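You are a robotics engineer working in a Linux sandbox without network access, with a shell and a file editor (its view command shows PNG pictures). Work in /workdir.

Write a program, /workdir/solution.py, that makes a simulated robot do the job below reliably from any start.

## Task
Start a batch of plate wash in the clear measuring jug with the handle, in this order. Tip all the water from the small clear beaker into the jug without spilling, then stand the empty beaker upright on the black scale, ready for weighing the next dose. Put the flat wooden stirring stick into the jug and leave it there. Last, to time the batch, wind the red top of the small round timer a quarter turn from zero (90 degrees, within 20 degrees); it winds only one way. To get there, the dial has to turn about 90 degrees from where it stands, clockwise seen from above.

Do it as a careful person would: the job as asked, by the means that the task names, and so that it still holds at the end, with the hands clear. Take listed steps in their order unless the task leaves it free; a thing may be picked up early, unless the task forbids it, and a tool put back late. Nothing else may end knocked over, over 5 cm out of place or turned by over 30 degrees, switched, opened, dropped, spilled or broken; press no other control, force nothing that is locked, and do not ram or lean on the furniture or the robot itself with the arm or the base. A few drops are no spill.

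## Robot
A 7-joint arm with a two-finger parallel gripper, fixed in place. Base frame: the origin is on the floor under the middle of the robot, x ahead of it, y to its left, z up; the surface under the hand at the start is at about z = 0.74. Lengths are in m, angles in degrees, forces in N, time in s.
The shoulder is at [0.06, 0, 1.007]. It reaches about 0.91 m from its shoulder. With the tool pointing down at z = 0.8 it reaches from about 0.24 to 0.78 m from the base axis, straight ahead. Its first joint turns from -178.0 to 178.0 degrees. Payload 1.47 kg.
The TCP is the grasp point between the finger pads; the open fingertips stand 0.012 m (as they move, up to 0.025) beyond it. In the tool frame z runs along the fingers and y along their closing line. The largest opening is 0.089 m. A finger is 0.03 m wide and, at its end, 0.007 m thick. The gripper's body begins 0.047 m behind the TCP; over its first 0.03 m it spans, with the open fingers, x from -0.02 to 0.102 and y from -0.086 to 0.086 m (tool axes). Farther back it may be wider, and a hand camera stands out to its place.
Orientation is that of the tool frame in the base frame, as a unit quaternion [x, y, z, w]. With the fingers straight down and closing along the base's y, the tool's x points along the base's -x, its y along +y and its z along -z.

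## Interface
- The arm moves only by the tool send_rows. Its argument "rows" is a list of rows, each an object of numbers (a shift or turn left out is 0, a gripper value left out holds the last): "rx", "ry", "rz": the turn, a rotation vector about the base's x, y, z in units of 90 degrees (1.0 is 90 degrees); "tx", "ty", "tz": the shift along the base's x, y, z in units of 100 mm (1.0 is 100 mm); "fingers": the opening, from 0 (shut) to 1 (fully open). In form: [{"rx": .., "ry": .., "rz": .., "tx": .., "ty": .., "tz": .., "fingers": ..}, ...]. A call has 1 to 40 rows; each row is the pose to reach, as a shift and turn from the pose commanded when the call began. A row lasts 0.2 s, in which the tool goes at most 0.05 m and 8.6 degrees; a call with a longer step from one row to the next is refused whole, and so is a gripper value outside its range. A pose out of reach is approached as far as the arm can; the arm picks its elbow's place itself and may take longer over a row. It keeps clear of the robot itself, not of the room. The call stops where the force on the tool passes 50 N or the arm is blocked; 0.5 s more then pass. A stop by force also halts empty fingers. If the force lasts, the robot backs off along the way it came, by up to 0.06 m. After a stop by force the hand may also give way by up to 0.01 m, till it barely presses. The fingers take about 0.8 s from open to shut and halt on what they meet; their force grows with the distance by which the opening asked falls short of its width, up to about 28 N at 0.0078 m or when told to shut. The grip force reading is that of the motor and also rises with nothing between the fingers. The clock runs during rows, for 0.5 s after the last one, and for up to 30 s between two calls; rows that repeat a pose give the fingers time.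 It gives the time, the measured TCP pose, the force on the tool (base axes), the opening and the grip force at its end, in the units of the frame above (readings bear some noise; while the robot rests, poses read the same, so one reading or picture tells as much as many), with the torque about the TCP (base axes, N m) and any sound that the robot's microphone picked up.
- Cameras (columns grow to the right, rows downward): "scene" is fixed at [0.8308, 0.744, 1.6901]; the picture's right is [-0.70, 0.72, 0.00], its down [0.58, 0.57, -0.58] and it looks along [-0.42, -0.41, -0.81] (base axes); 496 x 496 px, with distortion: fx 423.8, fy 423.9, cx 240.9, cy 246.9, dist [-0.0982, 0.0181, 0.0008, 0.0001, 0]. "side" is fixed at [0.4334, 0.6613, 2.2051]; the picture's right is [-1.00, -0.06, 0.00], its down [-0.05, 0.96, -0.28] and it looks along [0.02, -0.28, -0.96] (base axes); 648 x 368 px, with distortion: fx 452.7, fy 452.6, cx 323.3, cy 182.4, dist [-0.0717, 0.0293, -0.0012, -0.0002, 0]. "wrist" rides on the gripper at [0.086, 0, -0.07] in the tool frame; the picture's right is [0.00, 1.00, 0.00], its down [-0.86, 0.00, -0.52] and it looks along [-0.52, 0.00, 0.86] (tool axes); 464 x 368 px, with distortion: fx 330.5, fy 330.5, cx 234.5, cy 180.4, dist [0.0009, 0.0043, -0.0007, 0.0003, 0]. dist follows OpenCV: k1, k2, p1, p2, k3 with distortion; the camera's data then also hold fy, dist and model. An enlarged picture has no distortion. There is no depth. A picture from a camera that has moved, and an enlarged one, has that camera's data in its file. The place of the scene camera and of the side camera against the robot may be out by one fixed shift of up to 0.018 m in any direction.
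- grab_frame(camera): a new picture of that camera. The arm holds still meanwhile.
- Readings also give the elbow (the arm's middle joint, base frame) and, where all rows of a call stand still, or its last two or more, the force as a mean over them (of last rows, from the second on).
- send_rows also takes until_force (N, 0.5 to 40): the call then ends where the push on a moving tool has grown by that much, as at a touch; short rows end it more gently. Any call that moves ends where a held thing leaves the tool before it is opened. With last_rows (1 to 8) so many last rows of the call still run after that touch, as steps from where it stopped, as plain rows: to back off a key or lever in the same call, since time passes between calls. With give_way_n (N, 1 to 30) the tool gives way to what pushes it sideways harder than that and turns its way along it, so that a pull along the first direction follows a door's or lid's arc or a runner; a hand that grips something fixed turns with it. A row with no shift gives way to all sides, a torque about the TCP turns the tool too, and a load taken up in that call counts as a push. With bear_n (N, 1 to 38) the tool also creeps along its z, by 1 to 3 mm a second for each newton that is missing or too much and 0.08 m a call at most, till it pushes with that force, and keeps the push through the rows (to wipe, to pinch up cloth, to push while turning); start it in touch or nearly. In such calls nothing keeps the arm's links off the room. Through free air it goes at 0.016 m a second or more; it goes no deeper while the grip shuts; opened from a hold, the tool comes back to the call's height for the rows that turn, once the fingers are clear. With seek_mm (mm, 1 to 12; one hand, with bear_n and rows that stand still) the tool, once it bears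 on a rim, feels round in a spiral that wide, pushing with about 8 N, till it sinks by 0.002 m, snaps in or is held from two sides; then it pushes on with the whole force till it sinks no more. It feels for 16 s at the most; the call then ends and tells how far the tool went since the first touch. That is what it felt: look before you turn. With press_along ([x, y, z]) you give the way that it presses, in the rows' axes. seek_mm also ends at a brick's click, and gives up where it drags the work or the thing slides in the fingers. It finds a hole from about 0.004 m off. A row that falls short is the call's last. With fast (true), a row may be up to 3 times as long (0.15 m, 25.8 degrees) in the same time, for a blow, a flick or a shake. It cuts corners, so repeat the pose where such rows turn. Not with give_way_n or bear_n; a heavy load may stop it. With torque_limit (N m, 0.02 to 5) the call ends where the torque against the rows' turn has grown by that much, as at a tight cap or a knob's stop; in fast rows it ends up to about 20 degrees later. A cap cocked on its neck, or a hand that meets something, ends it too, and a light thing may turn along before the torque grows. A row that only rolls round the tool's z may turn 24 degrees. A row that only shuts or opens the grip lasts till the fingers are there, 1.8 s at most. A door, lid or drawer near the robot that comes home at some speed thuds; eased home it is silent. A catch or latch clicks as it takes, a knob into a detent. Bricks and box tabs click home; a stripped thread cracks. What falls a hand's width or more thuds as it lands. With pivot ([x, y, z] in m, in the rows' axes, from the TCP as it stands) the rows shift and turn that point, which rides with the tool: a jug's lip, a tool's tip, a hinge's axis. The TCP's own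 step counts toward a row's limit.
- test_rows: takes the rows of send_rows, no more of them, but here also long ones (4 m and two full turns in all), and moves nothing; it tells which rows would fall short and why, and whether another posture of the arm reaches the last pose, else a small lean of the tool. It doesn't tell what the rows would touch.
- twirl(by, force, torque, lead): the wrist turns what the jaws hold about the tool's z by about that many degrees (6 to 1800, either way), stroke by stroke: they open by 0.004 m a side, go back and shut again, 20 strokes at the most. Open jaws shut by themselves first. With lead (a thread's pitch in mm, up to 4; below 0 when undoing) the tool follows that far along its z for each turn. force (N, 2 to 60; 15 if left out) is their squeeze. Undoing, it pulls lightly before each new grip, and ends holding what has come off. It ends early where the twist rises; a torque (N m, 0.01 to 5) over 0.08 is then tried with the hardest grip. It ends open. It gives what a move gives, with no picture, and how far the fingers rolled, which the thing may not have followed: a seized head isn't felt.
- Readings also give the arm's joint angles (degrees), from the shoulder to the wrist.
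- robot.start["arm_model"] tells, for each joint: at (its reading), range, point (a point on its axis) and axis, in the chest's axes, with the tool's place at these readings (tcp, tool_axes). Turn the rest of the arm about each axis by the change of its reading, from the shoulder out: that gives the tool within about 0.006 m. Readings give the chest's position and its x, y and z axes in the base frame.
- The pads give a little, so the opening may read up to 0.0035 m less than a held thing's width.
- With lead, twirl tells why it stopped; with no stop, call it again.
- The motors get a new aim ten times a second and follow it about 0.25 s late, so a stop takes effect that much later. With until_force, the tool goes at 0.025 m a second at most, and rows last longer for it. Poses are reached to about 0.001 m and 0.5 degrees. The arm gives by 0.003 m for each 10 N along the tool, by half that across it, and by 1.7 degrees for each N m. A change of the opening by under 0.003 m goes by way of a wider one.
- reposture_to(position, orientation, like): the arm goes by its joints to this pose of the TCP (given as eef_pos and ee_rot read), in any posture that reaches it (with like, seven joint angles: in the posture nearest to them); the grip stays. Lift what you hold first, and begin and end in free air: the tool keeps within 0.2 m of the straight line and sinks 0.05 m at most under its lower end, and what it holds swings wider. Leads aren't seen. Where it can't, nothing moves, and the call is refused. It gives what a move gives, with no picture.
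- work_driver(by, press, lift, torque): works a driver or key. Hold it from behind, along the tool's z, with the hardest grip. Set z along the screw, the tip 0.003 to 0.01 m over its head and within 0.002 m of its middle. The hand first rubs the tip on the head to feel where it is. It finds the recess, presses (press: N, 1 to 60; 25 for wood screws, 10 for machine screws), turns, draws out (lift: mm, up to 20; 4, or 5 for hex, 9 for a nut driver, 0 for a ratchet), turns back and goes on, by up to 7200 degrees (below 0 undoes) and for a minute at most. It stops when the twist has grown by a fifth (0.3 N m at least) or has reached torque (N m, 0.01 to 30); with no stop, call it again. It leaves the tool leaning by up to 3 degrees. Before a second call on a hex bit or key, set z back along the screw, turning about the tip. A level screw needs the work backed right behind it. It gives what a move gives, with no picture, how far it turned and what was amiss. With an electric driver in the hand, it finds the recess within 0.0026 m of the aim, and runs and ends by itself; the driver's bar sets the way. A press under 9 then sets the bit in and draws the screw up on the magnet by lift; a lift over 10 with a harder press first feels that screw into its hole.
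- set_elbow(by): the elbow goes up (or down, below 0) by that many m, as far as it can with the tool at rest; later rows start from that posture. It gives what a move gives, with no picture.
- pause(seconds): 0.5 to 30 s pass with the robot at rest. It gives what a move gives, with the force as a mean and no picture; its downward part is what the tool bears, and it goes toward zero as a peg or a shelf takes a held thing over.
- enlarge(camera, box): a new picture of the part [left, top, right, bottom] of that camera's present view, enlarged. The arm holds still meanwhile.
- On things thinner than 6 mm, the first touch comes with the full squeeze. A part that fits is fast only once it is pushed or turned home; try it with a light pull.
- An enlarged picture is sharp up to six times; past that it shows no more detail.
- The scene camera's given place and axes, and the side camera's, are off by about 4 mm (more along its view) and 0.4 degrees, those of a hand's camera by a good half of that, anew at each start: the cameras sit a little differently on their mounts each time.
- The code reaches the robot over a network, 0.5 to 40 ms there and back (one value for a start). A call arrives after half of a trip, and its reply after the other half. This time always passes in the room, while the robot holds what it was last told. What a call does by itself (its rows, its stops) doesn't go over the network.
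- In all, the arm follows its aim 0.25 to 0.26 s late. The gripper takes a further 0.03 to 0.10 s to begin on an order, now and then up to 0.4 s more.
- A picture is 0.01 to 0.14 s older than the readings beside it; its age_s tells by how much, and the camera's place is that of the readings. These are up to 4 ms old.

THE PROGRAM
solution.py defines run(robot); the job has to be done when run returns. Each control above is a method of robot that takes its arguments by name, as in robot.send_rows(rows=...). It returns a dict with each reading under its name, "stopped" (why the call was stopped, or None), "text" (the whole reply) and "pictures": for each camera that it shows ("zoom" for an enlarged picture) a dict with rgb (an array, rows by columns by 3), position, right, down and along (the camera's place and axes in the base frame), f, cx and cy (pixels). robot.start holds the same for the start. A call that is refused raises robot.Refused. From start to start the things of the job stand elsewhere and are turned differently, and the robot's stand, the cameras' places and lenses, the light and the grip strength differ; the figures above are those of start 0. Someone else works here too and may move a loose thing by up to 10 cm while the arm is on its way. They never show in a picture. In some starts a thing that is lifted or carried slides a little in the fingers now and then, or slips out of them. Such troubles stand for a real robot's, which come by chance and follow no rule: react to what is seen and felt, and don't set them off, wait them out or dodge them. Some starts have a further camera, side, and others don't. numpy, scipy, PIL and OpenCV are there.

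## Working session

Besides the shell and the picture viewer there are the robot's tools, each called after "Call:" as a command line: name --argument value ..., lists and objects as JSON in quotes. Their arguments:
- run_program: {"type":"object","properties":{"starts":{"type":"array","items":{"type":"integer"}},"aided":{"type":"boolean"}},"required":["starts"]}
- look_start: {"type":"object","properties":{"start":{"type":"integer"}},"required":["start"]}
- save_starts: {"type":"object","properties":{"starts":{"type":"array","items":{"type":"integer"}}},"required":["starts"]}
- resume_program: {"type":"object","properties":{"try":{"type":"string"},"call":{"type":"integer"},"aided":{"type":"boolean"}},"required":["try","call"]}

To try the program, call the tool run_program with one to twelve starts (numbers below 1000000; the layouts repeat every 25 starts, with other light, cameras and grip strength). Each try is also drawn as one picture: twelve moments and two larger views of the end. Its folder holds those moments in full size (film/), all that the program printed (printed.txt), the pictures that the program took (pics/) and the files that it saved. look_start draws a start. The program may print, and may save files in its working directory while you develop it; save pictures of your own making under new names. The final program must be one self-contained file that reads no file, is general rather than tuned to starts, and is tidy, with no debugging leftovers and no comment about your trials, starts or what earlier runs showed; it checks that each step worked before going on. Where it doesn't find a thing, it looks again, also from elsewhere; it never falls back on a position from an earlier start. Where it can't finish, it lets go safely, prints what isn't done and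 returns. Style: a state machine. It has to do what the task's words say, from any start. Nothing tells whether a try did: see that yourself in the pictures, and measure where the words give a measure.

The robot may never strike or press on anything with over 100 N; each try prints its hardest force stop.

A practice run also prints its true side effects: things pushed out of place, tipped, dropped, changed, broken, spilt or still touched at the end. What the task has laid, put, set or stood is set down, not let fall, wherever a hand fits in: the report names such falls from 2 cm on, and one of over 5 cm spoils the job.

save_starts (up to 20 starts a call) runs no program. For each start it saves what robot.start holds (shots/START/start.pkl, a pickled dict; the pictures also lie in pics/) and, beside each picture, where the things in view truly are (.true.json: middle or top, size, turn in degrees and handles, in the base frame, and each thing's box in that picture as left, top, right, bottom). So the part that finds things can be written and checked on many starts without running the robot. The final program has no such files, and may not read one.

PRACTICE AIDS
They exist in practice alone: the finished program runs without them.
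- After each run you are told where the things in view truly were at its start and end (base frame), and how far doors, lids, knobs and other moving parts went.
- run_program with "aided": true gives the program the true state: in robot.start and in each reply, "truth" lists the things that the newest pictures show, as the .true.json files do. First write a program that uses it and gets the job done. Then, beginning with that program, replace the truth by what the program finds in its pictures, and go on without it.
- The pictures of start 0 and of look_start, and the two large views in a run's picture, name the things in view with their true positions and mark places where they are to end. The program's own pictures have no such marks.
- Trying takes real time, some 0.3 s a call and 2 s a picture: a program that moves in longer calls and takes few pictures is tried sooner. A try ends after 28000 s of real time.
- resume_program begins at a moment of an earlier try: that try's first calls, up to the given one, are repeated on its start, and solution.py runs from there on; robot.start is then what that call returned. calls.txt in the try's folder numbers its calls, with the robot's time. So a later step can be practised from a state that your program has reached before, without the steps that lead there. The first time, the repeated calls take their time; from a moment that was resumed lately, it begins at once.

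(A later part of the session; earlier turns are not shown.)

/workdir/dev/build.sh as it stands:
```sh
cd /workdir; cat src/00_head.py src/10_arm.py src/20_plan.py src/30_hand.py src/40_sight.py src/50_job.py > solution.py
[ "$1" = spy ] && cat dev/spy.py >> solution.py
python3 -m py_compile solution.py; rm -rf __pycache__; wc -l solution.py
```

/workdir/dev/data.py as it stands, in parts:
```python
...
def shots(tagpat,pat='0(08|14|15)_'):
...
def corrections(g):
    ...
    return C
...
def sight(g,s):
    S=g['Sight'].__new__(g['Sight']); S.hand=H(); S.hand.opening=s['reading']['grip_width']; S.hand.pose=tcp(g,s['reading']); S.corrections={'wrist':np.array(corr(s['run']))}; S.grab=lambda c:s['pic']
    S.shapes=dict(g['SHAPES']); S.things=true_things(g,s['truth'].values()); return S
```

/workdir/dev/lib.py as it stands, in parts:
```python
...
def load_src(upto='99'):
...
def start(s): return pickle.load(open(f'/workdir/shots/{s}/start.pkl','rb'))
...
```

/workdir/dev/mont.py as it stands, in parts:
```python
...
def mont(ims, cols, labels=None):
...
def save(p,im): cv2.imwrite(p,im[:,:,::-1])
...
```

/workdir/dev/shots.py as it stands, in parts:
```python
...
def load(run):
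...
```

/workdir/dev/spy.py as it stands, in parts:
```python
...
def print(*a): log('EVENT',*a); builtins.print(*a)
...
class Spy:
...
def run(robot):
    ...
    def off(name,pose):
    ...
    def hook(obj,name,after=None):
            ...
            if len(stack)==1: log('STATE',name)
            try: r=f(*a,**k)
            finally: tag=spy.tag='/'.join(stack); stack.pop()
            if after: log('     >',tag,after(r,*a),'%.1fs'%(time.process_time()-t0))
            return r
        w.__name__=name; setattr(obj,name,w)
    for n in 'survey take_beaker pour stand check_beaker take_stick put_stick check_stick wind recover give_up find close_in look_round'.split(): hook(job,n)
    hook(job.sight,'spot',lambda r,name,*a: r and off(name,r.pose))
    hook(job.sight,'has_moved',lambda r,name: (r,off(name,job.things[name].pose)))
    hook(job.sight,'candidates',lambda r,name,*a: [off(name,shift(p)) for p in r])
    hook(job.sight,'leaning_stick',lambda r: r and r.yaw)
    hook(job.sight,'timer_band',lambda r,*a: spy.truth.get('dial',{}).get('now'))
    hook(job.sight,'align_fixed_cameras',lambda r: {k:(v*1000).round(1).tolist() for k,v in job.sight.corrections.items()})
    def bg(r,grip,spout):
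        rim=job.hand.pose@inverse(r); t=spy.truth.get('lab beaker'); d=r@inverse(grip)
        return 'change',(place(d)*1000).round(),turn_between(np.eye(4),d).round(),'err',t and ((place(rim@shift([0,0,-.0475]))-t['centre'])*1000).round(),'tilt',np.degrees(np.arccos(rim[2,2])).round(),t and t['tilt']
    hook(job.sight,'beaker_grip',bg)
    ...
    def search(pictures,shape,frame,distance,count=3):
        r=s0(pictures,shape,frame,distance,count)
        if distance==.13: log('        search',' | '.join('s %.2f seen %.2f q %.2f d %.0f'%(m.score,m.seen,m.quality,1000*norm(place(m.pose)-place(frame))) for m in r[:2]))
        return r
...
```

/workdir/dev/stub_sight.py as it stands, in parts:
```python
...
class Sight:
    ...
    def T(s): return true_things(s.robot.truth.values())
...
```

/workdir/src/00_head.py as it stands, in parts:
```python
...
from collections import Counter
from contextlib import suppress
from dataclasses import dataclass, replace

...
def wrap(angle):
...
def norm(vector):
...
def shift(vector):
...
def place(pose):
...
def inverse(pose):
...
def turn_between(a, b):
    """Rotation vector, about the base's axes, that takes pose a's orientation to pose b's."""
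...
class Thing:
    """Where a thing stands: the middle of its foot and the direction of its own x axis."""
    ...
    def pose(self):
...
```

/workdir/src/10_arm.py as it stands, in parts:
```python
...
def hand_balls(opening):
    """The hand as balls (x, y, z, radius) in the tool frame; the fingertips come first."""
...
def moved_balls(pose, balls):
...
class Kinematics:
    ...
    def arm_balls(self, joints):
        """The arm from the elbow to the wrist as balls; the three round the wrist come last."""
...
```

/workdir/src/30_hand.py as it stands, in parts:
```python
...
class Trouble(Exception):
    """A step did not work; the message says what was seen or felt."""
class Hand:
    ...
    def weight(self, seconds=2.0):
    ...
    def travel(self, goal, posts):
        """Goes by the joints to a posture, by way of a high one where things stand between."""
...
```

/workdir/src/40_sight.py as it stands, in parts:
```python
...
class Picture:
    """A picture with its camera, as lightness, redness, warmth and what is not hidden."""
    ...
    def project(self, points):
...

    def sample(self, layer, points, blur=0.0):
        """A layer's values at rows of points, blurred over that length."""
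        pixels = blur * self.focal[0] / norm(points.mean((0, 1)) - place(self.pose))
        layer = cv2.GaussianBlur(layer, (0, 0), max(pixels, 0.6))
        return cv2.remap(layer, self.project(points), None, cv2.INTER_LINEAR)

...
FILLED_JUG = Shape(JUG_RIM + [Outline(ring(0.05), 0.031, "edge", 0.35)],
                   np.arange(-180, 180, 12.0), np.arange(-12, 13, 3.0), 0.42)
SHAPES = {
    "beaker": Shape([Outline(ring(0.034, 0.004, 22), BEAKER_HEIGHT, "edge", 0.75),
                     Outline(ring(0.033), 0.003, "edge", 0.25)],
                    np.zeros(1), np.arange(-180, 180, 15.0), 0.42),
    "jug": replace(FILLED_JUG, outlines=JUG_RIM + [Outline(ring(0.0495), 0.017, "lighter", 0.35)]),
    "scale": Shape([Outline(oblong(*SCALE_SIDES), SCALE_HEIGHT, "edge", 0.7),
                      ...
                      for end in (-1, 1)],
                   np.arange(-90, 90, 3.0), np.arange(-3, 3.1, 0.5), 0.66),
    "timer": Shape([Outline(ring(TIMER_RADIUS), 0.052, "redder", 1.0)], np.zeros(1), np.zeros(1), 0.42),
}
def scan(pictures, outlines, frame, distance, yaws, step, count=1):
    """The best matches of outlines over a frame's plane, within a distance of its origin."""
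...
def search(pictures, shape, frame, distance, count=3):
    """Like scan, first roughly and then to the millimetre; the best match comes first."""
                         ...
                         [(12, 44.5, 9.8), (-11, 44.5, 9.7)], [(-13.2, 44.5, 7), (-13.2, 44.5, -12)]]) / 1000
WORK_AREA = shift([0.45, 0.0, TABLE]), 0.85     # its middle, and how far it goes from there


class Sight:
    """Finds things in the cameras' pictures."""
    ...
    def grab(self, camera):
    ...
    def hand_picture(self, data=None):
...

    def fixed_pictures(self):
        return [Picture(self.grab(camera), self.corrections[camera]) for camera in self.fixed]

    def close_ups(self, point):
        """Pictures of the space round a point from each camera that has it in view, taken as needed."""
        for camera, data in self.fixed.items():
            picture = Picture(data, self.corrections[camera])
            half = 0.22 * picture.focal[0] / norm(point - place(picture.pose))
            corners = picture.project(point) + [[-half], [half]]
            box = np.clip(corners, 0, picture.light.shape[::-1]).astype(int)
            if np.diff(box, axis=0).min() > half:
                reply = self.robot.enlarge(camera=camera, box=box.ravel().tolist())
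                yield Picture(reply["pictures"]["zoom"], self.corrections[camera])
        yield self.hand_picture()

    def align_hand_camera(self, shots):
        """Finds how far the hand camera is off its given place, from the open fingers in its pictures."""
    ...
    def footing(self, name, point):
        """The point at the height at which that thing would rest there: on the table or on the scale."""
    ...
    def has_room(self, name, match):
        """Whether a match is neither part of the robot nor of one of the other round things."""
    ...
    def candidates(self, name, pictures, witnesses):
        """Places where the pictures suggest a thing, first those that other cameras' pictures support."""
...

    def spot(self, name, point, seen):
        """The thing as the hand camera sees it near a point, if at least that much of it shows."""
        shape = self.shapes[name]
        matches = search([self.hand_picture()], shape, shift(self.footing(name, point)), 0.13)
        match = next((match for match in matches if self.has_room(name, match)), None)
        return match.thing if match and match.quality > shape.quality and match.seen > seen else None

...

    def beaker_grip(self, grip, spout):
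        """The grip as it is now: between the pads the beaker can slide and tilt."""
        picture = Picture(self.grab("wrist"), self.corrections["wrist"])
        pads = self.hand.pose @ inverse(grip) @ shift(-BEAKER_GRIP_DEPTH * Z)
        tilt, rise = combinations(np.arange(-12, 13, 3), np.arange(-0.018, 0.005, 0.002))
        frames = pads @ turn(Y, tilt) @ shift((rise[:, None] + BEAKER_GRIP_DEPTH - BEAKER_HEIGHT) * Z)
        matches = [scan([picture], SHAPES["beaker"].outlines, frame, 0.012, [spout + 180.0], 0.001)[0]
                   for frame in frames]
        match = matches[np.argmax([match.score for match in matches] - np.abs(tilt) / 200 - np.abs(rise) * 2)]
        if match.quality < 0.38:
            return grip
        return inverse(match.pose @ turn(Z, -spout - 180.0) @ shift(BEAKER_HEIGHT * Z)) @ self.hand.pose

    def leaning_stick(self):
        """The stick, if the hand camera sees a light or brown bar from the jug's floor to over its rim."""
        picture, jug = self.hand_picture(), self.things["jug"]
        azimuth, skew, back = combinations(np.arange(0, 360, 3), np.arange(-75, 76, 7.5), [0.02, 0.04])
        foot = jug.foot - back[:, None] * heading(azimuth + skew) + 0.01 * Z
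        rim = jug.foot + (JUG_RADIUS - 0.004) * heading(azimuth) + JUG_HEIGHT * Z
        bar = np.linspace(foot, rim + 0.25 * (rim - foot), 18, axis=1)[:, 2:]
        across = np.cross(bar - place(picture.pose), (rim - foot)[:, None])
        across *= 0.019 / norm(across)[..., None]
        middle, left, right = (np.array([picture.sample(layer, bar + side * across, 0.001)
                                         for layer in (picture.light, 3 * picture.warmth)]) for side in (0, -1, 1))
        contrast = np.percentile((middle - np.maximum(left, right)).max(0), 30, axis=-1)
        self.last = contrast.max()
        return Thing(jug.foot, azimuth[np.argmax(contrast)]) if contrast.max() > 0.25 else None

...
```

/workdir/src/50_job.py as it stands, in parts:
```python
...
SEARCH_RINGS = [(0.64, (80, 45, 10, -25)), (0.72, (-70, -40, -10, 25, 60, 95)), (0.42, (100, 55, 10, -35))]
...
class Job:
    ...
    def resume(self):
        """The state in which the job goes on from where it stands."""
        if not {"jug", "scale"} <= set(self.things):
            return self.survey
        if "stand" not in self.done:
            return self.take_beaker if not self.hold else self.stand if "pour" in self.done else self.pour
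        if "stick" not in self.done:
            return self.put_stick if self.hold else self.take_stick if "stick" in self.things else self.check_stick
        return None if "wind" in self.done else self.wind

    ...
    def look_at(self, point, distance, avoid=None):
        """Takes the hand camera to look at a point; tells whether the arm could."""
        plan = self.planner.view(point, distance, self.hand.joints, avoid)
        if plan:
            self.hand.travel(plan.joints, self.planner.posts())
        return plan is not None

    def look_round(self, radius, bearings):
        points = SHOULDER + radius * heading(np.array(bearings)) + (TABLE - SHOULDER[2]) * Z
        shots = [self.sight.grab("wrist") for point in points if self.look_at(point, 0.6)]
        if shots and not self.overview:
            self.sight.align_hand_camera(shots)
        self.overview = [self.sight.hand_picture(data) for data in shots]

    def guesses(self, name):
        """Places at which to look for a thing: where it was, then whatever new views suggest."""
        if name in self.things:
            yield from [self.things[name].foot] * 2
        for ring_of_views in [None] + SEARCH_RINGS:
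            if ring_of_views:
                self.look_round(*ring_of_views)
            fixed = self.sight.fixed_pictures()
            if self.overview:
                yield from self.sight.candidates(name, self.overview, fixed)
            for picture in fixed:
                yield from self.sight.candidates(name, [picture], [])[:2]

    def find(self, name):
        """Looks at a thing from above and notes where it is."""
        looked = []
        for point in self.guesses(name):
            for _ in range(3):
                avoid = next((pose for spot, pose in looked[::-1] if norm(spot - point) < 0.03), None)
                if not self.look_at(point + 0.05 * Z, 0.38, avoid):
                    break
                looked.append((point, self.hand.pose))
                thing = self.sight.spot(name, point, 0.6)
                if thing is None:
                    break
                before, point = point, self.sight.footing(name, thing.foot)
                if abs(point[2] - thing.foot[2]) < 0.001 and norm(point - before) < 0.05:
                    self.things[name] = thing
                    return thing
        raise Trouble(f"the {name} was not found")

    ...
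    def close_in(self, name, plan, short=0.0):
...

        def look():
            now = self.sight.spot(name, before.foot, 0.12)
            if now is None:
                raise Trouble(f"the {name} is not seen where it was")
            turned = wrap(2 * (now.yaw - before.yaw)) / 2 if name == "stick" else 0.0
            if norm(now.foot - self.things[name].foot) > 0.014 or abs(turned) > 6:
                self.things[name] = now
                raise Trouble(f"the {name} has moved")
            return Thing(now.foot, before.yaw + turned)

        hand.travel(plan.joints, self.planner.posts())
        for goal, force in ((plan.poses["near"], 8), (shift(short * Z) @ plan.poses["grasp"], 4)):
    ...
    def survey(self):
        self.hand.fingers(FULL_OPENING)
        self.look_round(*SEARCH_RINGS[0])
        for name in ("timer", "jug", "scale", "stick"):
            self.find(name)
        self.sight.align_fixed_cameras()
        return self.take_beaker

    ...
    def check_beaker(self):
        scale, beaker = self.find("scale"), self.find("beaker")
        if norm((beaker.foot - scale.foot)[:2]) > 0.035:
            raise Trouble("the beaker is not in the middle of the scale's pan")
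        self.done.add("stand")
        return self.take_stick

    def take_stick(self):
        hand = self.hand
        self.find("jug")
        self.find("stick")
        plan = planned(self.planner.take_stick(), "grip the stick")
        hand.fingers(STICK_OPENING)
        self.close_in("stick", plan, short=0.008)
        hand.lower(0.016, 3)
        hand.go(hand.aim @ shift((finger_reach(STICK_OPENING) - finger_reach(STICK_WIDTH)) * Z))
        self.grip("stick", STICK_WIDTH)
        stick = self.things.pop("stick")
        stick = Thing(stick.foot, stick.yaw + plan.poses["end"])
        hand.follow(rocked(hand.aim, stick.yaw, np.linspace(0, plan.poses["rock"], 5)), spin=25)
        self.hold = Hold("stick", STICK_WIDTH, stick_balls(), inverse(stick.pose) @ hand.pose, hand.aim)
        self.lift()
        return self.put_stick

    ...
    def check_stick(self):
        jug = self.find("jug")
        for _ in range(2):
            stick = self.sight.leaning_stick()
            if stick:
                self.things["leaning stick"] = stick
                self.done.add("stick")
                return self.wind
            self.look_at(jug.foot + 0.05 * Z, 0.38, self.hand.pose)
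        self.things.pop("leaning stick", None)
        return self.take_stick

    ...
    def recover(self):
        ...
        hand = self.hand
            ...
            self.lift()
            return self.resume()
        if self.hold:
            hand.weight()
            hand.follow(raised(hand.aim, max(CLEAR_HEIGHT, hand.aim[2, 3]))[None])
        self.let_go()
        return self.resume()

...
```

```bash
cd /workdir && python3 - <<'EOF'
def sub(f, a, b, n=1):
    s=open(f).read()
    assert s.count(a)>=1, (f,a)
    open(f,'w').write(s.replace(a,b) if n==0 else s.replace(a,b,n))
def between(f,a,b,new):
    s=open(f).read(); i=s.index(a); j=s.index(b,i); open(f,'w').write(s[:i]+new+s[j:])
v='src/40_sight.py'
sub(v,"        self.last = contrast.max()\n","")
sub(v,"if contrast.max() > 0.25 else None","if contrast.max() > 0.12 else None")
sub(v,"np.arange(-3, 3.1, 0.5), 0.66)","np.arange(-3, 3.1, 0.5), 0.75)")
sub(v,"np.zeros(1), np.zeros(1), 0.42)","np.zeros(1), np.zeros(1), 0.36)")
sub(v,"np.arange(-12, 13, 3.0), 0.42)","np.arange(-12, 13, 3.0), 0.40)")
sub(v,"np.arange(-180, 180, 15.0), 0.42)","np.arange(-180, 180, 15.0), 0.40)")
between(v,"    def spot(self","    def beaker_grip(self",'''    def spot(self, name, point):
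        """The thing, if the hand camera sees most of it near a point."""
        shape = self.shapes[name]
        matches = search([self.hand_picture()], shape, shift(self.footing(name, point)), NEARBY)
        match = next((match for match in matches if self.has_room(name, match)), None)
        return match.thing if match and match.quality > shape.quality and match.seen > 0.6 else None

    def track(self, name, picture):
        """The match of a thing at its known place, or one nearby that is clearly better."""
        known, shape = self.things[name].pose, self.shapes[name]
        here = scan([picture], shape.outlines, known, 0.01, shape.fine_yaws, 0.001)[0]
        best = search([picture], shape, known, NEARBY)[0]
        return best if best.score > max(here.score + 0.07, 0.1) else here

    def has_moved(self, name):
        """Whether a thing is clearly seen away from its known place; the new place is then noted."""
        foot = self.things[name].foot
        for picture in self.close_ups(foot + 0.05 * Z):
            match = self.track(name, picture)
            if norm(place(match.pose) - foot) > IN_PLACE:
                self.things[name] = match.thing
                return True
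            if match.score > 0.1:
                break
        return False

''')
sub(v,'''how far it goes from there
''','''how far it goes from there
NEARBY = 0.13                                   # how far round its expected place a thing is sought
IN_PLACE = 0.015                                # a thing seen this near to that place has not moved
''')
j='src/50_job.py'
sub(j,'''        if not {"jug", "scale"} <= set(self.things):''','''        if "scale" not in self.things:''')
sub(j,'''self.put_stick if self.hold else self.take_stick if "stick" in self.things else self.check_stick''','''self.put_stick if self.hold else self.check_stick''')
sub(j,'''        if shots and not self.overview:
            self.sight.align_hand_camera(shots)
        self.overview = [self.sight.hand_picture(data) for data in shots]
''','''        if not shots:
            raise Trouble("the arm cannot look round")
        self.sight.align_hand_camera(shots)
        self.overview = [self.sight.hand_picture(data) for data in shots]
''')
between(j,"        for ring_of_views in [None]","    def find(",'''        for views in [None] * bool(self.overview) + SEARCH_RINGS:
            if views:
                self.look_round(*views)
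            fixed = self.sight.fixed_pictures()
            yield from self.sight.candidates(name, self.overview, fixed)
            for picture in fixed:
                yield from self.sight.candidates(name, [picture], [])[:2]

''')
sub(j,"self.sight.spot(name, point, 0.6)","self.sight.spot(name, point)")
between(j,"        def look():","        hand.travel(plan.joints",'''        def look():
            match = self.sight.track(name, self.sight.hand_picture())
            if match.quality < SHAPES[name].quality or match.seen < 0.1:
                raise Trouble(f"the {name} is not seen where it was")
            now = match.thing if name == "stick" else Thing(place(match.pose), before.yaw)
            if norm(now.foot - self.things[name].foot) > IN_PLACE or abs(wrap(now.yaw - before.yaw)) > 6:
                self.things[name] = now
                raise Trouble(f"the {name} has moved")
            return now

''')
sub(j,'''        self.look_round(*SEARCH_RINGS[0])
        for name in ("timer", "jug", "scale", "stick"):''','''        for name in ("timer", "jug", "scale"):''')
sub(j,'''        self.done.add("stand")
        return self.take_stick''','''        self.done.add("stand")
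        return self.check_stick''')
sub(j,'''        self.find("jug")
        self.find("stick")''','''        self.find("stick")''')
sub(j,'''        if self.hold:
            hand.weight()
''','''        if self.hold:
            below = self.sight.footing(self.hold.name, place(hand.pose @ inverse(self.hold.grip)))
            self.things[self.hold.name], self.overview = Thing(below), []
            hand.weight()
''')
sub(j,'''                self.things["leaning stick"] = stick
''','''                self.things.pop("stick", None)
                self.things["leaning stick"] = stick
''')
sub('src/00_head.py',"from contextlib import suppress\n","")
sub('dev/spy.py',"    hook(job.sight,'has_moved',","    hook(job.sight,'track',lambda m,name,*a: 's %.2f seen %.2f q %.2f %s'%(m.score,m.seen,m.quality,off(name,m.pose)))\n    hook(job.sight,'has_moved',")
sub('dev/spy.py',"if distance==.13:","if distance==.13 and 'spot' in spy.tag:")
sub('dev/spy.py',"return 'change',(place(d)*1000).round(),turn_between(np.eye(4),d).round(),'err',t and ((place(rim@shift([0,0,-.0475]))-t['centre'])*1000).round(),'tilt',np.degrees(np.arccos(rim[2,2])).round(),t and t['tilt']",
 "return 'change %s %s err %s tilt %.0f/%s'%((place(d)*1000).round(),turn_between(np.eye(4),d).round(),t and ((place(rim@shift([0,0,-.0475]))-t['centre'])*1000).round(),np.degrees(np.arccos(min(rim[2,2],1))),t and t['tilt'])")
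EOF
sh dev/build.sh spy
```

```text
1504 solution.py
```

Call:
run_program --starts '[0,2,3,4,8,9,10,12]' --aided true

```text
start 0: the program ran to its end; ended at 287 s after 136 calls; force stops 0; side effects: none; picture: runs/017_start0/film.png
truly, at the start (base frame, m): lab beaker middle [0.588, 0.216, 0.787], turned 56.0 degrees; measuring jug middle [0.393, 0.672, 0.812], turned -179.0 degrees; bench scale pan top [0.718, 0.368, 0.758], turned -45.0 degrees; stirring stick middle [0.509, 0.358, 0.742], turned -136.0 degrees; dial middle [0.647, 0.005, 0.788], turned to 0.0 degrees (shut 0.0, open 355.0)
truly, at the end (base frame, m): lab beaker middle [0.719, 0.367, 0.805], turned 141.0 degrees; measuring jug middle [0.393, 0.672, 0.812], turned -179.0 degrees; bench scale pan top [0.718, 0.368, 0.758], turned -45.0 degrees; stirring stick middle [0.42, 0.697, 0.849], turned -117.0 degrees; dial middle [0.65, 0.005, 0.788], turned to 87.8 degrees (shut 0.0, open 355.0); timer middle [0.65, 0.005, 0.757], turned 18.0 degrees; bench scale tare button middle [0.683, 0.256, 0.759], slid to -0.0 (shut 0.0, open 0.002); bench scale middle [0.705, 0.356, 0.749], turned -45.0 degrees
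truly, parts that move: dial turns from 0 (shut) to 355 (open) degrees: 0 at the start, 0 to 88.6 on the way, 87.8 at the end; bench scale tare button slides from 0 (shut) to 2 (open) mm: -0 at the start, -0 to -0 on the way, -0 at the end; plate cleaner flip lid turns from 0 (shut) to 140 (open) degrees: 125 at the start, 125 to 125 on the way, 125 at the end
take_stick: the stick has moved
The job is done.

start 2: the program ran to its end; ended at 302 s after 145 calls; force stops 0; side effects: none; picture: runs/017_start2/film.png
truly, at the start (base frame, m): lab beaker middle [0.525, 0.022, 0.787], turned -14.0 degrees; measuring jug middle [0.803, 0.302, 0.812], turned -43.0 degrees; bench scale pan top [0.721, 0.0, 0.758], turned -90.0 degrees; stirring stick middle [0.419, 0.196, 0.742], turned 76.0 degrees; dial middle [0.439, -0.28, 0.788], turned to 0.0 degrees (shut 0.0, open 355.0)
truly, at the end (base frame, m): lab beaker middle [0.72, -0.003, 0.805], turned 85.0 degrees; measuring jug middle [0.803, 0.302, 0.812], turned -43.0 degrees; bench scale pan top [0.721, 0.0, 0.758], turned -90.0 degrees; stirring stick middle [0.817, 0.321, 0.849], turned 21.0 degrees; dial middle [0.44, -0.281, 0.788], turned to 89.4 degrees (shut 0.0, open 355.0); timer middle [0.44, -0.281, 0.757], turned 129.0 degrees; bench scale tare button middle [0.617, -0.055, 0.759], slid to -0.0 (shut 0.0, open 0.002)
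truly, parts that move: dial turns from 0 (shut) to 355 (open) degrees: 0 at the start, 0 to 90.2 on the way, 89.4 at the end; bench scale tare button slides from 0 (shut) to 2 (open) mm: -0 at the start, -0 to -0 on the way, -0 at the end; plate cleaner flip lid turns from 0 (shut) to 140 (open) degrees: 125 at the start, 125 to 125 on the way, 125 at the end
MOVED 36 lab beaker [0.524, 0.022, 0.787] [0.516, 0.032, 0.787] -13.0 6.0 0
take_beaker: a move ended early (stopped in row 11: the held thing left the tool; the commanded pose is now the measured one)
The job is done.

start 3: the program ran to its end; ended at 242 s after 115 calls; force stops 0; side effects: none; picture: runs/017_start3/film.png
truly, at the start (base frame, m): lab beaker middle [0.824, 0.142, 0.787], turned 121.0 degrees; measuring jug middle [0.69, 0.325, 0.812], turned 15.0 degrees; bench scale pan top [0.844, -0.05, 0.758], turned -90.0 degrees; stirring stick middle [0.407, 0.068, 0.742], turned -116.0 degrees; dial middle [0.654, 0.083, 0.788], turned to 0.0 degrees (shut 0.0, open 355.0)
truly, at the end (base frame, m): lab beaker middle [0.846, -0.053, 0.805], turned 131.0 degrees; measuring jug middle [0.69, 0.325, 0.812], turned 15.0 degrees; bench scale pan top [0.844, -0.05, 0.758], turned -90.0 degrees; stirring stick middle [0.687, 0.346, 0.848], turned -113.0 degrees; dial middle [0.656, 0.083, 0.788], turned to 88.2 degrees (shut 0.0, open 355.0); timer middle [0.656, 0.083, 0.757], turned -141.0 degrees; bench scale tare button middle [0.74, -0.105, 0.759], slid to -0.0 (shut 0.0, open 0.002); bench scale middle [0.826, -0.05, 0.749], turned -90.0 degrees
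truly, parts that move: dial turns from 0 (shut) to 355 (open) degrees: 0 at the start, 0 to 89.2 on the way, 88.2 at the end; bench scale tare button slides from 0 (shut) to 2 (open) mm: -0 at the start, -0 to -0 on the way, -0 at the end
The job is done.

start 4: the program ran to its end; ended at 250 s after 114 calls; force stops 0; side effects: none; picture: runs/017_start4/film.png
truly, at the start (base frame, m): lab beaker middle [0.522, 0.105, 0.787], turned -166.0 degrees; measuring jug middle [0.575, 0.281, 0.812], turned 143.0 degrees; bench scale pan top [0.678, -0.05, 0.758], turned -90.0 degrees; stirring stick middle [0.415, -0.005, 0.742], turned -73.0 degrees; dial middle [0.446, -0.28, 0.788], turned to 0.0 degrees (shut 0.0, open 355.0)
truly, at the end (base frame, m): lab beaker middle [0.677, -0.05, 0.805], turned -165.0 degrees; measuring jug middle [0.575, 0.281, 0.812], turned 143.0 degrees; bench scale pan top [0.678, -0.05, 0.758], turned -90.0 degrees; stirring stick middle [0.614, 0.274, 0.849], turned 8.0 degrees; dial middle [0.448, -0.282, 0.788], turned to 89.2 degrees (shut 0.0, open 355.0); timer middle [0.448, -0.282, 0.757], turned -57.0 degrees; bench scale tare button middle [0.574, -0.105, 0.759], slid to -0.0 (shut 0.0, open 0.002); bench scale middle [0.66, -0.05, 0.749], turned -90.0 degrees; plate cleaner cap middle [0.88, -0.3, 0.971], turned -75.0 degrees
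truly, parts that move: dial turns from 0 (shut) to 355 (open) degrees: 0 at the start, 0 to 90.1 on the way, 89.2 at the end; plate cleaner flip lid turns from 0 (shut) to 140 (open) degrees: 125 at the start, 125 to 125 on the way, 125 at the end; bench scale tare button slides from 0 (shut) to 2 (open) mm: -0 at the start, -0 to -0 on the way, -0 at the end
The job is done.

start 8: the program ran to its end; ended at 202 s after 89 calls; force stops 0; side effects: none; picture: runs/017_start8/film.png
truly, at the start (base frame, m): lab beaker middle [0.585, 0.045, 0.787], turned -120.0 degrees; measuring jug middle [0.914, 0.202, 0.812], turned 152.0 degrees; bench scale pan top [0.768, -0.109, 0.758], turned -90.0 degrees; stirring stick middle [0.41, 0.31, 0.742], turned -46.0 degrees; dial middle [0.649, -0.33, 0.788], turned to 0.0 degrees (shut 0.0, open 355.0)
truly, at the end (base frame, m): lab beaker middle [0.583, 0.032, 0.787], turned -123.0 degrees; measuring jug middle [0.914, 0.202, 0.812], turned 152.0 degrees; bench scale pan top [0.768, -0.109, 0.758], turned -90.0 degrees; stirring stick middle [0.41, 0.31, 0.742], turned -46.0 degrees; dial middle [0.649, -0.33, 0.788], turned to 0.0 degrees (shut 0.0, open 355.0); bench scale middle [0.75, -0.109, 0.749], turned -90.0 degrees; bench scale tare button middle [0.664, -0.164, 0.759], slid to -0.0 (shut 0.0, open 0.002)
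truly, parts that move: dial turns from 0 (shut) to 355 (open) degrees: 0 at the start, 0 to 0 on the way, 0 at the end; bench scale tare button slides from 0 (shut) to 2 (open) mm: -0 at the start, -0 to -0 on the way, -0 at the end; plate cleaner flip lid turns from 0 (shut) to 140 (open) degrees: 125 at the start, 125 to 125 on the way, 125 at the end
stand: the scale has moved
stand: the scale has moved
stand: the scale has moved
stand: the scale has moved
Not done: standing the beaker on the scale; putting the stick into the jug; winding the timer

start 9: the program ran to its end; ended at 249 s after 115 calls; force stops 0; side effects: none; picture: runs/017_start9/film.png
truly, at the start (base frame, m): lab beaker middle [0.527, -0.026, 0.787], turned 3.0 degrees; measuring jug middle [0.67, 0.366, 0.812], turned 14.0 degrees; bench scale pan top [0.768, 0.118, 0.758], turned -90.0 degrees; stirring stick middle [0.406, 0.311, 0.742], turned -29.0 degrees; dial middle [0.387, 0.122, 0.788], turned to 0.0 degrees (shut 0.0, open 355.0)
truly, at the end (base frame, m): lab beaker middle [0.769, 0.115, 0.805], turned 123.0 degrees; measuring jug middle [0.67, 0.366, 0.812], turned 14.0 degrees; bench scale pan top [0.768, 0.118, 0.758], turned -90.0 degrees; stirring stick middle [0.683, 0.358, 0.849], turned -10.0 degrees; dial middle [0.389, 0.121, 0.788], turned to 90.8 degrees (shut 0.0, open 355.0); timer middle [0.389, 0.121, 0.757], turned 98.0 degrees; bench scale tare button middle [0.664, 0.063, 0.759], slid to -0.0 (shut 0.0, open 0.002); bench scale middle [0.75, 0.118, 0.749], turned -90.0 degrees
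truly, parts that move: dial turns from 0 (shut) to 355 (open) degrees: 0 at the start, 0 to 91.9 on the way, 90.8 at the end; bench scale tare button slides from 0 (shut) to 2 (open) mm: -0 at the start, -0 to -0 on the way, -0 at the end
The job is done.

start 10: the program ran to its end; ended at 243 s after 114 calls; force stops 0; side effects: none; picture: runs/017_start10/film.png
truly, at the start (base frame, m): lab beaker middle [0.147, 0.488, 0.787], turned 89.0 degrees; measuring jug middle [0.28, 0.6, 0.812], turned -133.0 degrees; bench scale pan top [0.554, 0.532, 0.758], turned -45.0 degrees; stirring stick middle [0.2, 0.763, 0.742], turned -133.0 degrees; dial middle [0.311, 0.228, 0.788], turned to 0.0 degrees (shut 0.0, open 355.0); timer middle [0.311, 0.228, 0.757], turned -135.0 degrees
truly, at the end (base frame, m): lab beaker middle [0.557, 0.531, 0.805], turned 148.0 degrees; measuring jug middle [0.28, 0.6, 0.812], turned -133.0 degrees; bench scale pan top [0.554, 0.532, 0.758], turned -45.0 degrees; stirring stick middle [0.263, 0.605, 0.849], turned -171.0 degrees; dial middle [0.313, 0.228, 0.788], turned to 91.1 degrees (shut 0.0, open 355.0); timer middle [0.313, 0.228, 0.757], turned -136.0 degrees; bench scale tare button middle [0.52, 0.42, 0.759], slid to -0.0 (shut 0.0, open 0.002); bench scale middle [0.541, 0.519, 0.749], turned -45.0 degrees
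truly, parts that move: dial turns from 0 (shut) to 355 (open) degrees: 0 at the start, 0 to 92.2 on the way, 91.1 at the end; bench scale tare button slides from 0 (shut) to 2 (open) mm: -0 at the start, -0 to -0 on the way, -0 at the end
The job is done.

start 12: the program ran to its end; ended at 252 s after 116 calls; force stops 0; side effects: none; picture: runs/017_start12/film.png
truly, at the start (base frame, m): lab beaker middle [0.574, 0.157, 0.787], turned 85.0 degrees; measuring jug middle [0.567, 0.607, 0.812], turned -123.0 degrees; bench scale pan top [0.725, 0.302, 0.758], turned -45.0 degrees; stirring stick middle [0.452, 0.154, 0.742], turned 43.0 degrees; dial middle [0.702, 0.075, 0.788], turned to 0.0 degrees (shut 0.0, open 355.0)
truly, at the end (base frame, m): lab beaker middle [0.726, 0.301, 0.805], turned 139.0 degrees; measuring jug middle [0.567, 0.607, 0.812], turned -123.0 degrees; bench scale pan top [0.725, 0.302, 0.758], turned -45.0 degrees; stirring stick middle [0.592, 0.644, 0.847], turned 51.0 degrees; dial middle [0.704, 0.075, 0.788], turned to 88.9 degrees (shut 0.0, open 355.0); timer middle [0.704, 0.075, 0.757], turned 0.0 degrees; bench scale tare button middle [0.691, 0.189, 0.759], slid to -0.0 (shut 0.0, open 0.002); bench scale middle [0.713, 0.289, 0.749], turned -45.0 degrees; plate cleaner cap middle [1.045, 0.268, 0.971], turned -30.0 degrees; plate cleaner flip lid middle [1.06, 0.293, 0.994], turned to 125.0 degrees (shut 0.0, open 140.0); plate cleaner bottle middle [1.045, 0.268, 0.858], turned -30.0 degrees
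truly, parts that move: dial turns from 0 (shut) to 355 (open) degrees: 0 at the start, 0 to 89.9 on the way, 88.9 at the end; bench scale tare button slides from 0 (shut) to 2 (open) mm: -0 at the start, -0 to -0 on the way, -0 at the end; plate cleaner flip lid turns from 0 (shut) to 140 (open) degrees: 125 at the start, 125 to 125 on the way, 125 at the end
The job is done.
```

```bash
cd /workdir && grep -A200 'STATE stand' runs/017_start8/log.txt | grep -E 'track|has_moved|EVENT|STATE' | cut -c1-150 | head -50; grep align runs/017_*/log.txt | cut -c1-200; grep -h 'has_moved scale/track' runs/017_start{0,2,3,4,9,10,12}/log.txt | cut -c30-; python3 dev/shots.py dev/m.png 4 .6 'has_moved scale' 017_start8
```

```text
STATE stand
     > stand/has_moved scale/track scale s 0.49 seen 1.00 q 0.74 [1, 1, 0] 0 1.7s
     > stand/has_moved scale (False, '[0, -1, 0] 0') 1.8s
     > stand/has_moved scale/track scale s 0.25 seen 1.00 q 0.50 [-22, 1, 0] -180 1.5s
     > stand/has_moved scale (True, '[-22, 1, 0] -180') 1.6s
EVENT stand: the scale has moved
STATE recover
STATE stand
     > stand/has_moved scale/track scale s 0.49 seen 1.00 q 0.74 [1, 1, 0] 0 1.8s
     > stand/has_moved scale (True, '[1, 1, 0] 0') 1.9s
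STATE stand
     > stand/has_moved scale/track scale s 0.49 seen 1.00 q 0.74 [1, 1, 0] 0 1.7s
     > stand/has_moved scale (False, '[1, 1, 0] 0') 1.8s
     > stand/has_moved scale/track scale s 0.25 seen 1.00 q 0.50 [-22, 2, 0] -180 1.5s
     > stand/has_moved scale (True, '[-22, 2, 0] -180') 1.5s
EVENT stand: the scale has moved
STATE recover
STATE stand
     > stand/has_moved scale/track scale s 0.49 seen 1.00 q 0.74 [1, 1, 0] 0 1.7s
     > stand/has_moved scale (True, '[1, 1, 0] 0') 1.8s
STATE stand
     > stand/has_moved scale/track scale s 0.49 seen 1.00 q 0.74 [1, 1, 0] 0 1.8s
     > stand/has_moved scale (False, '[1, 1, 0] 0') 1.8s
     > stand/has_moved scale/track scale s 0.25 seen 1.00 q 0.50 [-22, 2, 0] -180 1.6s
     > stand/has_moved scale (True, '[-22, 2, 0] -180') 1.6s
EVENT stand: the scale has moved
STATE recover
STATE stand
     > stand/has_moved scale/track scale s 0.48 seen 1.00 q 0.73 [1, 1, 0] 0 1.6s
     > stand/has_moved scale (True, '[1, 1, 0] 0') 1.7s
STATE stand
     > stand/has_moved scale/track scale s 0.49 seen 1.00 q 0.74 [1, 1, 0] 0 1.6s
     > stand/has_moved scale (False, '[1, 1, 0] 0') 1.7s
     > stand/has_moved scale/track scale s 0.25 seen 1.00 q 0.50 [-22, 2, 0] -180 1.2s
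     > stand/has_moved scale (True, '[-22, 2, 0] -180') 1.2s
EVENT stand: the scale has moved
STATE recover
STATE give_up
EVENT Not done: standing the beaker on the scale; putting the stick into the jug; winding the timer
runs/017_start0/log.txt:     > survey/align_fixed_cameras {'scene': [0.8, 5.7, 13.9], 'wrist': [-0.6, -1.0, 2.2], 'side': [4.7, -6.2, 4.7]} 0.8s
runs/017_start10/log.txt:     > survey/align_fixed_cameras {'scene': [-14.9, 7.5, 1.7], 'wrist': [1.0, 0.4, 4.6], 'side': [-1.7, -6.5, 5.7]} 0.8s
runs/017_start12/log.txt:     > survey/align_fixed_cameras {'scene': [9.8, -13.8, 16.3], 'wrist': [-2.4, 1.0, -4.6], 'side': [-6.1, 4.6, 3.9]} 0.9s
runs/017_start2/log.txt:     > survey/align_fixed_cameras {'scene': [11.7, -11.2, 10.6], 'wrist': [-1.4, 1.2, 0.6], 'side': [-2.8, -15.8, 9.4]} 1.1s
runs/017_start3/log.txt:     > survey/align_fixed_cameras {'scene': [0.8, 16.9, 3.3], 'wrist': [-1.8, 2.4, 1.0], 'side': [-9.4, 5.8, 3.7]} 0.8s
runs/017_start4/log.txt:     > survey/align_fixed_cameras {'scene': [-6.5, 1.2, 3.5], 'wrist': [1.4, -1.6, 0.6], 'side': [-3.6, 15.7, 4.4]} 1.0s
runs/017_start8/log.txt:     > survey/align_fixed_cameras {'scene': [-1.7, 22.4, 0.1], 'wrist': [1.8, 0.0, -0.4], 'side': [12.3, -2.2, 5.9]} 1.0s
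runs/017_start9/log.txt:     > survey/align_fixed_cameras {'scene': [6.2, -0.6, -1.2], 'wrist': [-3.0, 1.6, 2.2], 'side': [8.2, 15.1, 1.1]} 0.8s
track scale s 0.32 seen 1.00 q 0.57 [0, 5, 0] 1 2.0s
track scale s 0.09 seen 1.00 q 0.34 [0, 5, 0] 1 1.5s
track scale s 0.04 seen 1.00 q 0.29 [4, 7, 0] 0 1.3s
track scale s 0.01 seen 0.17 q 0.28 [3, 0, 0] -1 1.7s
track scale s 0.47 seen 1.00 q 0.72 [-1, 0, 0] 0 1.1s
track scale s 0.13 seen 1.00 q 0.38 [-1, 0, 0] 0 1.7s
track scale s 0.44 seen 1.00 q 0.69 [2, -2, 0] 0 1.3s
track scale s 0.34 seen 1.00 q 0.59 [2, -2, 0] 0 1.6s
track scale s 0.49 seen 1.00 q 0.74 [-1, 0, 0] 0 1.7s
track scale s 0.44 seen 1.00 q 0.69 [-1, 0, 0] 0 1.9s
track scale s 0.44 seen 1.00 q 0.69 [2, -3, 0] 0 1.4s
track scale s 0.30 seen 1.00 q 0.55 [1, -3, 0] 0 1.7s
track scale s 0.35 seen 1.00 q 0.60 [1, -1, 0] 0 1.8s
track scale s 0.30 seen 1.00 q 0.55 [1, -1, 0] 0 1.2s
track scale s 0.35 seen 1.00 q 0.60 [0, -1, 0] 0 1.8s
track scale s 0.19 seen 1.00 q 0.44 [0, 0, 0] 0 1.6s
11
```

View /workdir/dev/m.png

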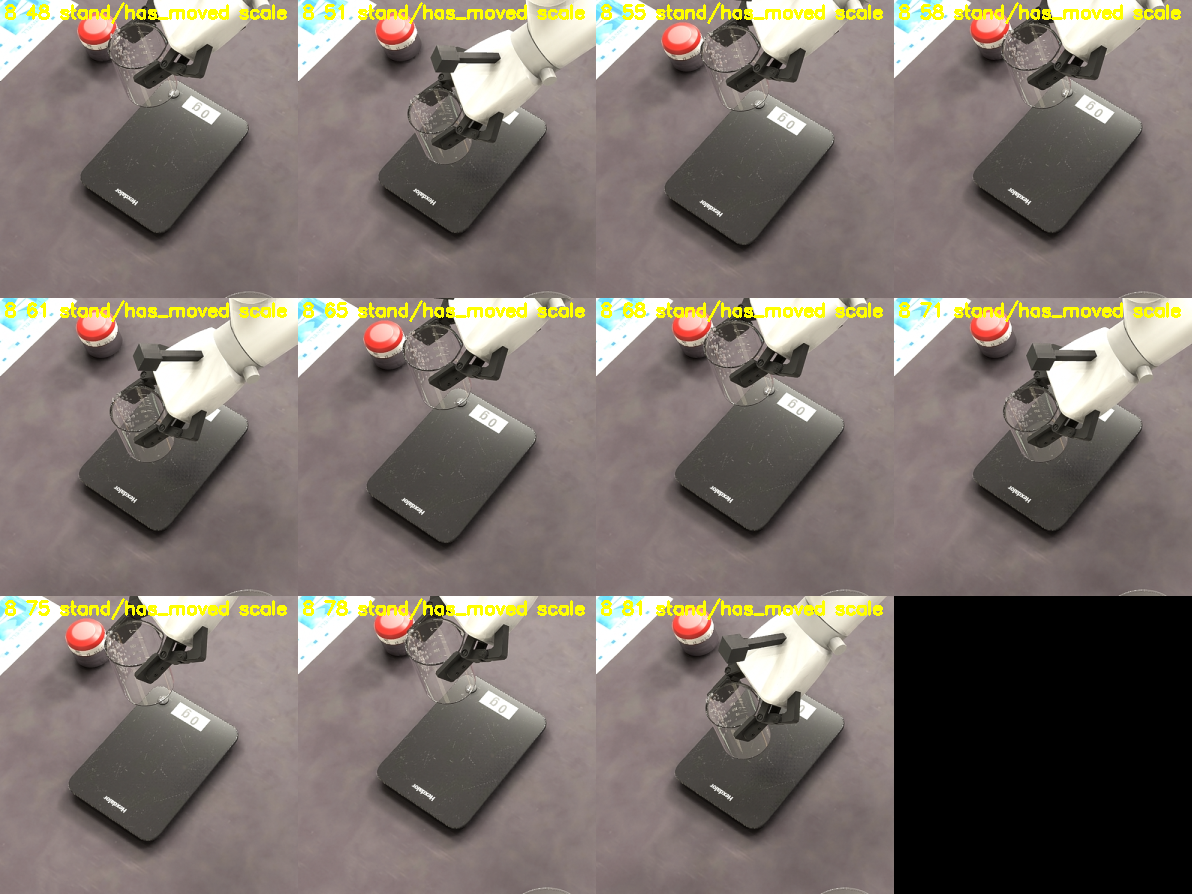

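```bash
cd /workdir && python3 - <<'EOF'
def sub(f, a, b, n=1):
    s=open(f).read()
    assert s.count(a)>=1, (f,a)
    open(f,'w').write(s.replace(a,b) if n==0 else s.replace(a,b,n))
v='src/40_sight.py'
sub(v,'''    def sample(self, layer''','''    def without_balls(self, balls):
        radii = balls[:, 3] * self.focal[0] / norm(balls[:, :3] - place(self.pose))
        for (column, row), radius in zip(self.project(balls[:, :3]), radii):
            cv2.circle(self.shown, (round(column), round(row)), round(radius), 0, -1)
        return self

    def sample(self, layer''')
sub(v,'''    def fixed_pictures(self):
        return [Picture(self.grab(camera), self.corrections[camera]) for camera in self.fixed]
''','''    def fixed_picture(self, camera, data=None):
        hand = self.hand
        robot = np.vstack([moved_balls(hand.pose, hand_balls(hand.opening)), hand.kinematics.arm_balls(hand.joints)])
        return Picture(data or self.grab(camera), self.corrections[camera]).without_balls(robot)
''')
sub(v,'''                yield Picture(reply["pictures"]["zoom"], self.corrections[camera])''','''                yield self.fixed_picture(camera, reply["pictures"]["zoom"])''')
sub(v,'''        best = search([picture], shape, known, NEARBY)[0]''','''        best = search([picture], replace(shape, yaws=shape.yaws[np.abs(shape.yaws) < 50]), known, NEARBY)[0]''')
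sub('src/50_job.py',"fixed = self.sight.fixed_pictures()","fixed = [self.sight.fixed_picture(camera) for camera in self.sight.fixed]")
EOF
cd dev && python3 - <<'EOF'
s=open('data.py').read()
s=s.replace("    S.shapes=dict(","    S.hand.joints=np.array(s['reading']['joint angles']); S.hand.kinematics=g['Kinematics'](start(0))\n    try: S.corrections=pickle.load(open(f'/workdir/runs/{s[\"run\"]}/extra.pkl','rb'))['corrections']\n    except OSError: pass\n    S.shapes=dict(")
open('data.py','w').write(s)
EOF
cat > t_moved.py <<'EOF'
from data import *
g=load_src('40'); norm=g['norm']; rng=np.random.default_rng(1); ims=[];lab=[]
for s in shots('zoom .*has_moved',sys.argv[1]):
    name=s['tag'].split()[-1].split('/')[0]; S=sight(g,s); T=S.things[name]
    if 'put_stick' in s['tag']: S.shapes['jug']=g['FILLED_JUG']
    P=S.fixed_picture(s['pic']['of'],s['pic']); m=S.track(name,P); o='%s %d %-28s %s here s %.2f seen %.2f err %.0f'%(s['run'][4:],s['n'],s['tag'],s['pic']['of'],m.score,m.seen,1000*norm(m.pose[:3,3]-T.foot))
    a=rng.uniform(0,360); S.things[name]=g['Thing'](T.foot+.07*g['heading'](a),T.yaw); m2=S.track(name,P)
    e=1000*norm(m2.pose[:3,3]-T.foot)
    if m.score<.2 or e>10 or norm(m.pose[:3,3]-T.foot)>.008:
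        print(o,'| moved: s %.2f err %.0f'%(m2.score,e))
        ims.append(cv2.resize(np.uint8(s['pic']['rgb']*(.5+.5*P.shown[...,None])),(300,300),interpolation=cv2.INTER_AREA)); lab.append('%s %d'%(s['run'][9:],s['n']))
save('m.png',mont(ims[:18],6,lab))
EOF
OPENBLAS_NUM_THREADS=1 python3 t_moved.py '01[67]'
```

```text
start0 56 stand/has_moved scale        scene here s 0.16 seen 0.72 err 6 | moved: s 0.15 err 5
start0 57 stand/has_moved scale        side here s 0.17 seen 0.48 err 9 | moved: s 0.16 err 13
start1 40 pour/has_moved jug           scene here s 0.11 seen 1.00 err 5 | moved: s 0.10 err 4
start1 41 pour/has_moved jug           side here s 0.03 seen 0.22 err 4 | moved: s -0.03 err 71
start1 45 pour/has_moved jug           scene here s 0.09 seen 0.96 err 5 | moved: s -0.16 err 63
start1 46 pour/has_moved jug           side here s 0.03 seen 0.45 err 7 | moved: s -0.14 err 60
start1 88 put_stick/has_moved jug      scene here s 0.18 seen 1.00 err 3 | moved: s 0.18 err 3
start1 90 put_stick/has_moved jug      scene here s 0.14 seen 1.00 err 3 | moved: s 0.15 err 3
start1 91 put_stick/has_moved jug      side here s 0.14 seen 0.68 err 1 | moved: s -0.04 err 74
start0 52 stand/has_moved scale        scene here s 0.16 seen 0.70 err 4 | moved: s 0.16 err 5
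start0 53 stand/has_moved scale/track scale side here s 0.16 seen 0.48 err 13 | moved: s 0.16 err 13
start0 109 put_stick/has_moved jug      scene here s 0.17 seen 0.71 err 2 | moved: s 0.13 err 10
start10 36 pour/has_moved jug           scene here s 0.20 seen 0.85 err 0 | moved: s 0.20 err 1
start10 39 pour/has_moved jug           scene here s 0.15 seen 0.92 err 0 | moved: s 0.16 err 1
start12 90 put_stick/has_moved jug      scene here s 0.18 seen 0.56 err 4 | moved: s 0.10 err 7
start2 55 pour/has_moved jug           scene here s 0.20 seen 0.79 err 1 | moved: s 0.19 err 2
start2 116 put_stick/has_moved jug      scene here s 0.17 seen 0.66 err 2 | moved: s 0.12 err 9
start2 117 put_stick/has_moved jug/track jug side here s 0.11 seen 0.39 err 2 | moved: s 0.11 err 2
start3 89 put_stick/has_moved jug      scene here s 0.16 seen 0.83 err 3 | moved: s -0.16 err 79
start4 39 pour/has_moved jug           scene here s 0.18 seen 0.92 err 1 | moved: s 0.17 err 1
start8 36 pour/has_moved jug           scene here s 0.17 seen 0.99 err 3 | moved: s 0.15 err 3
start8 39 pour/has_moved jug           scene here s 0.17 seen 0.75 err 3 | moved: s 0.17 err 2
```

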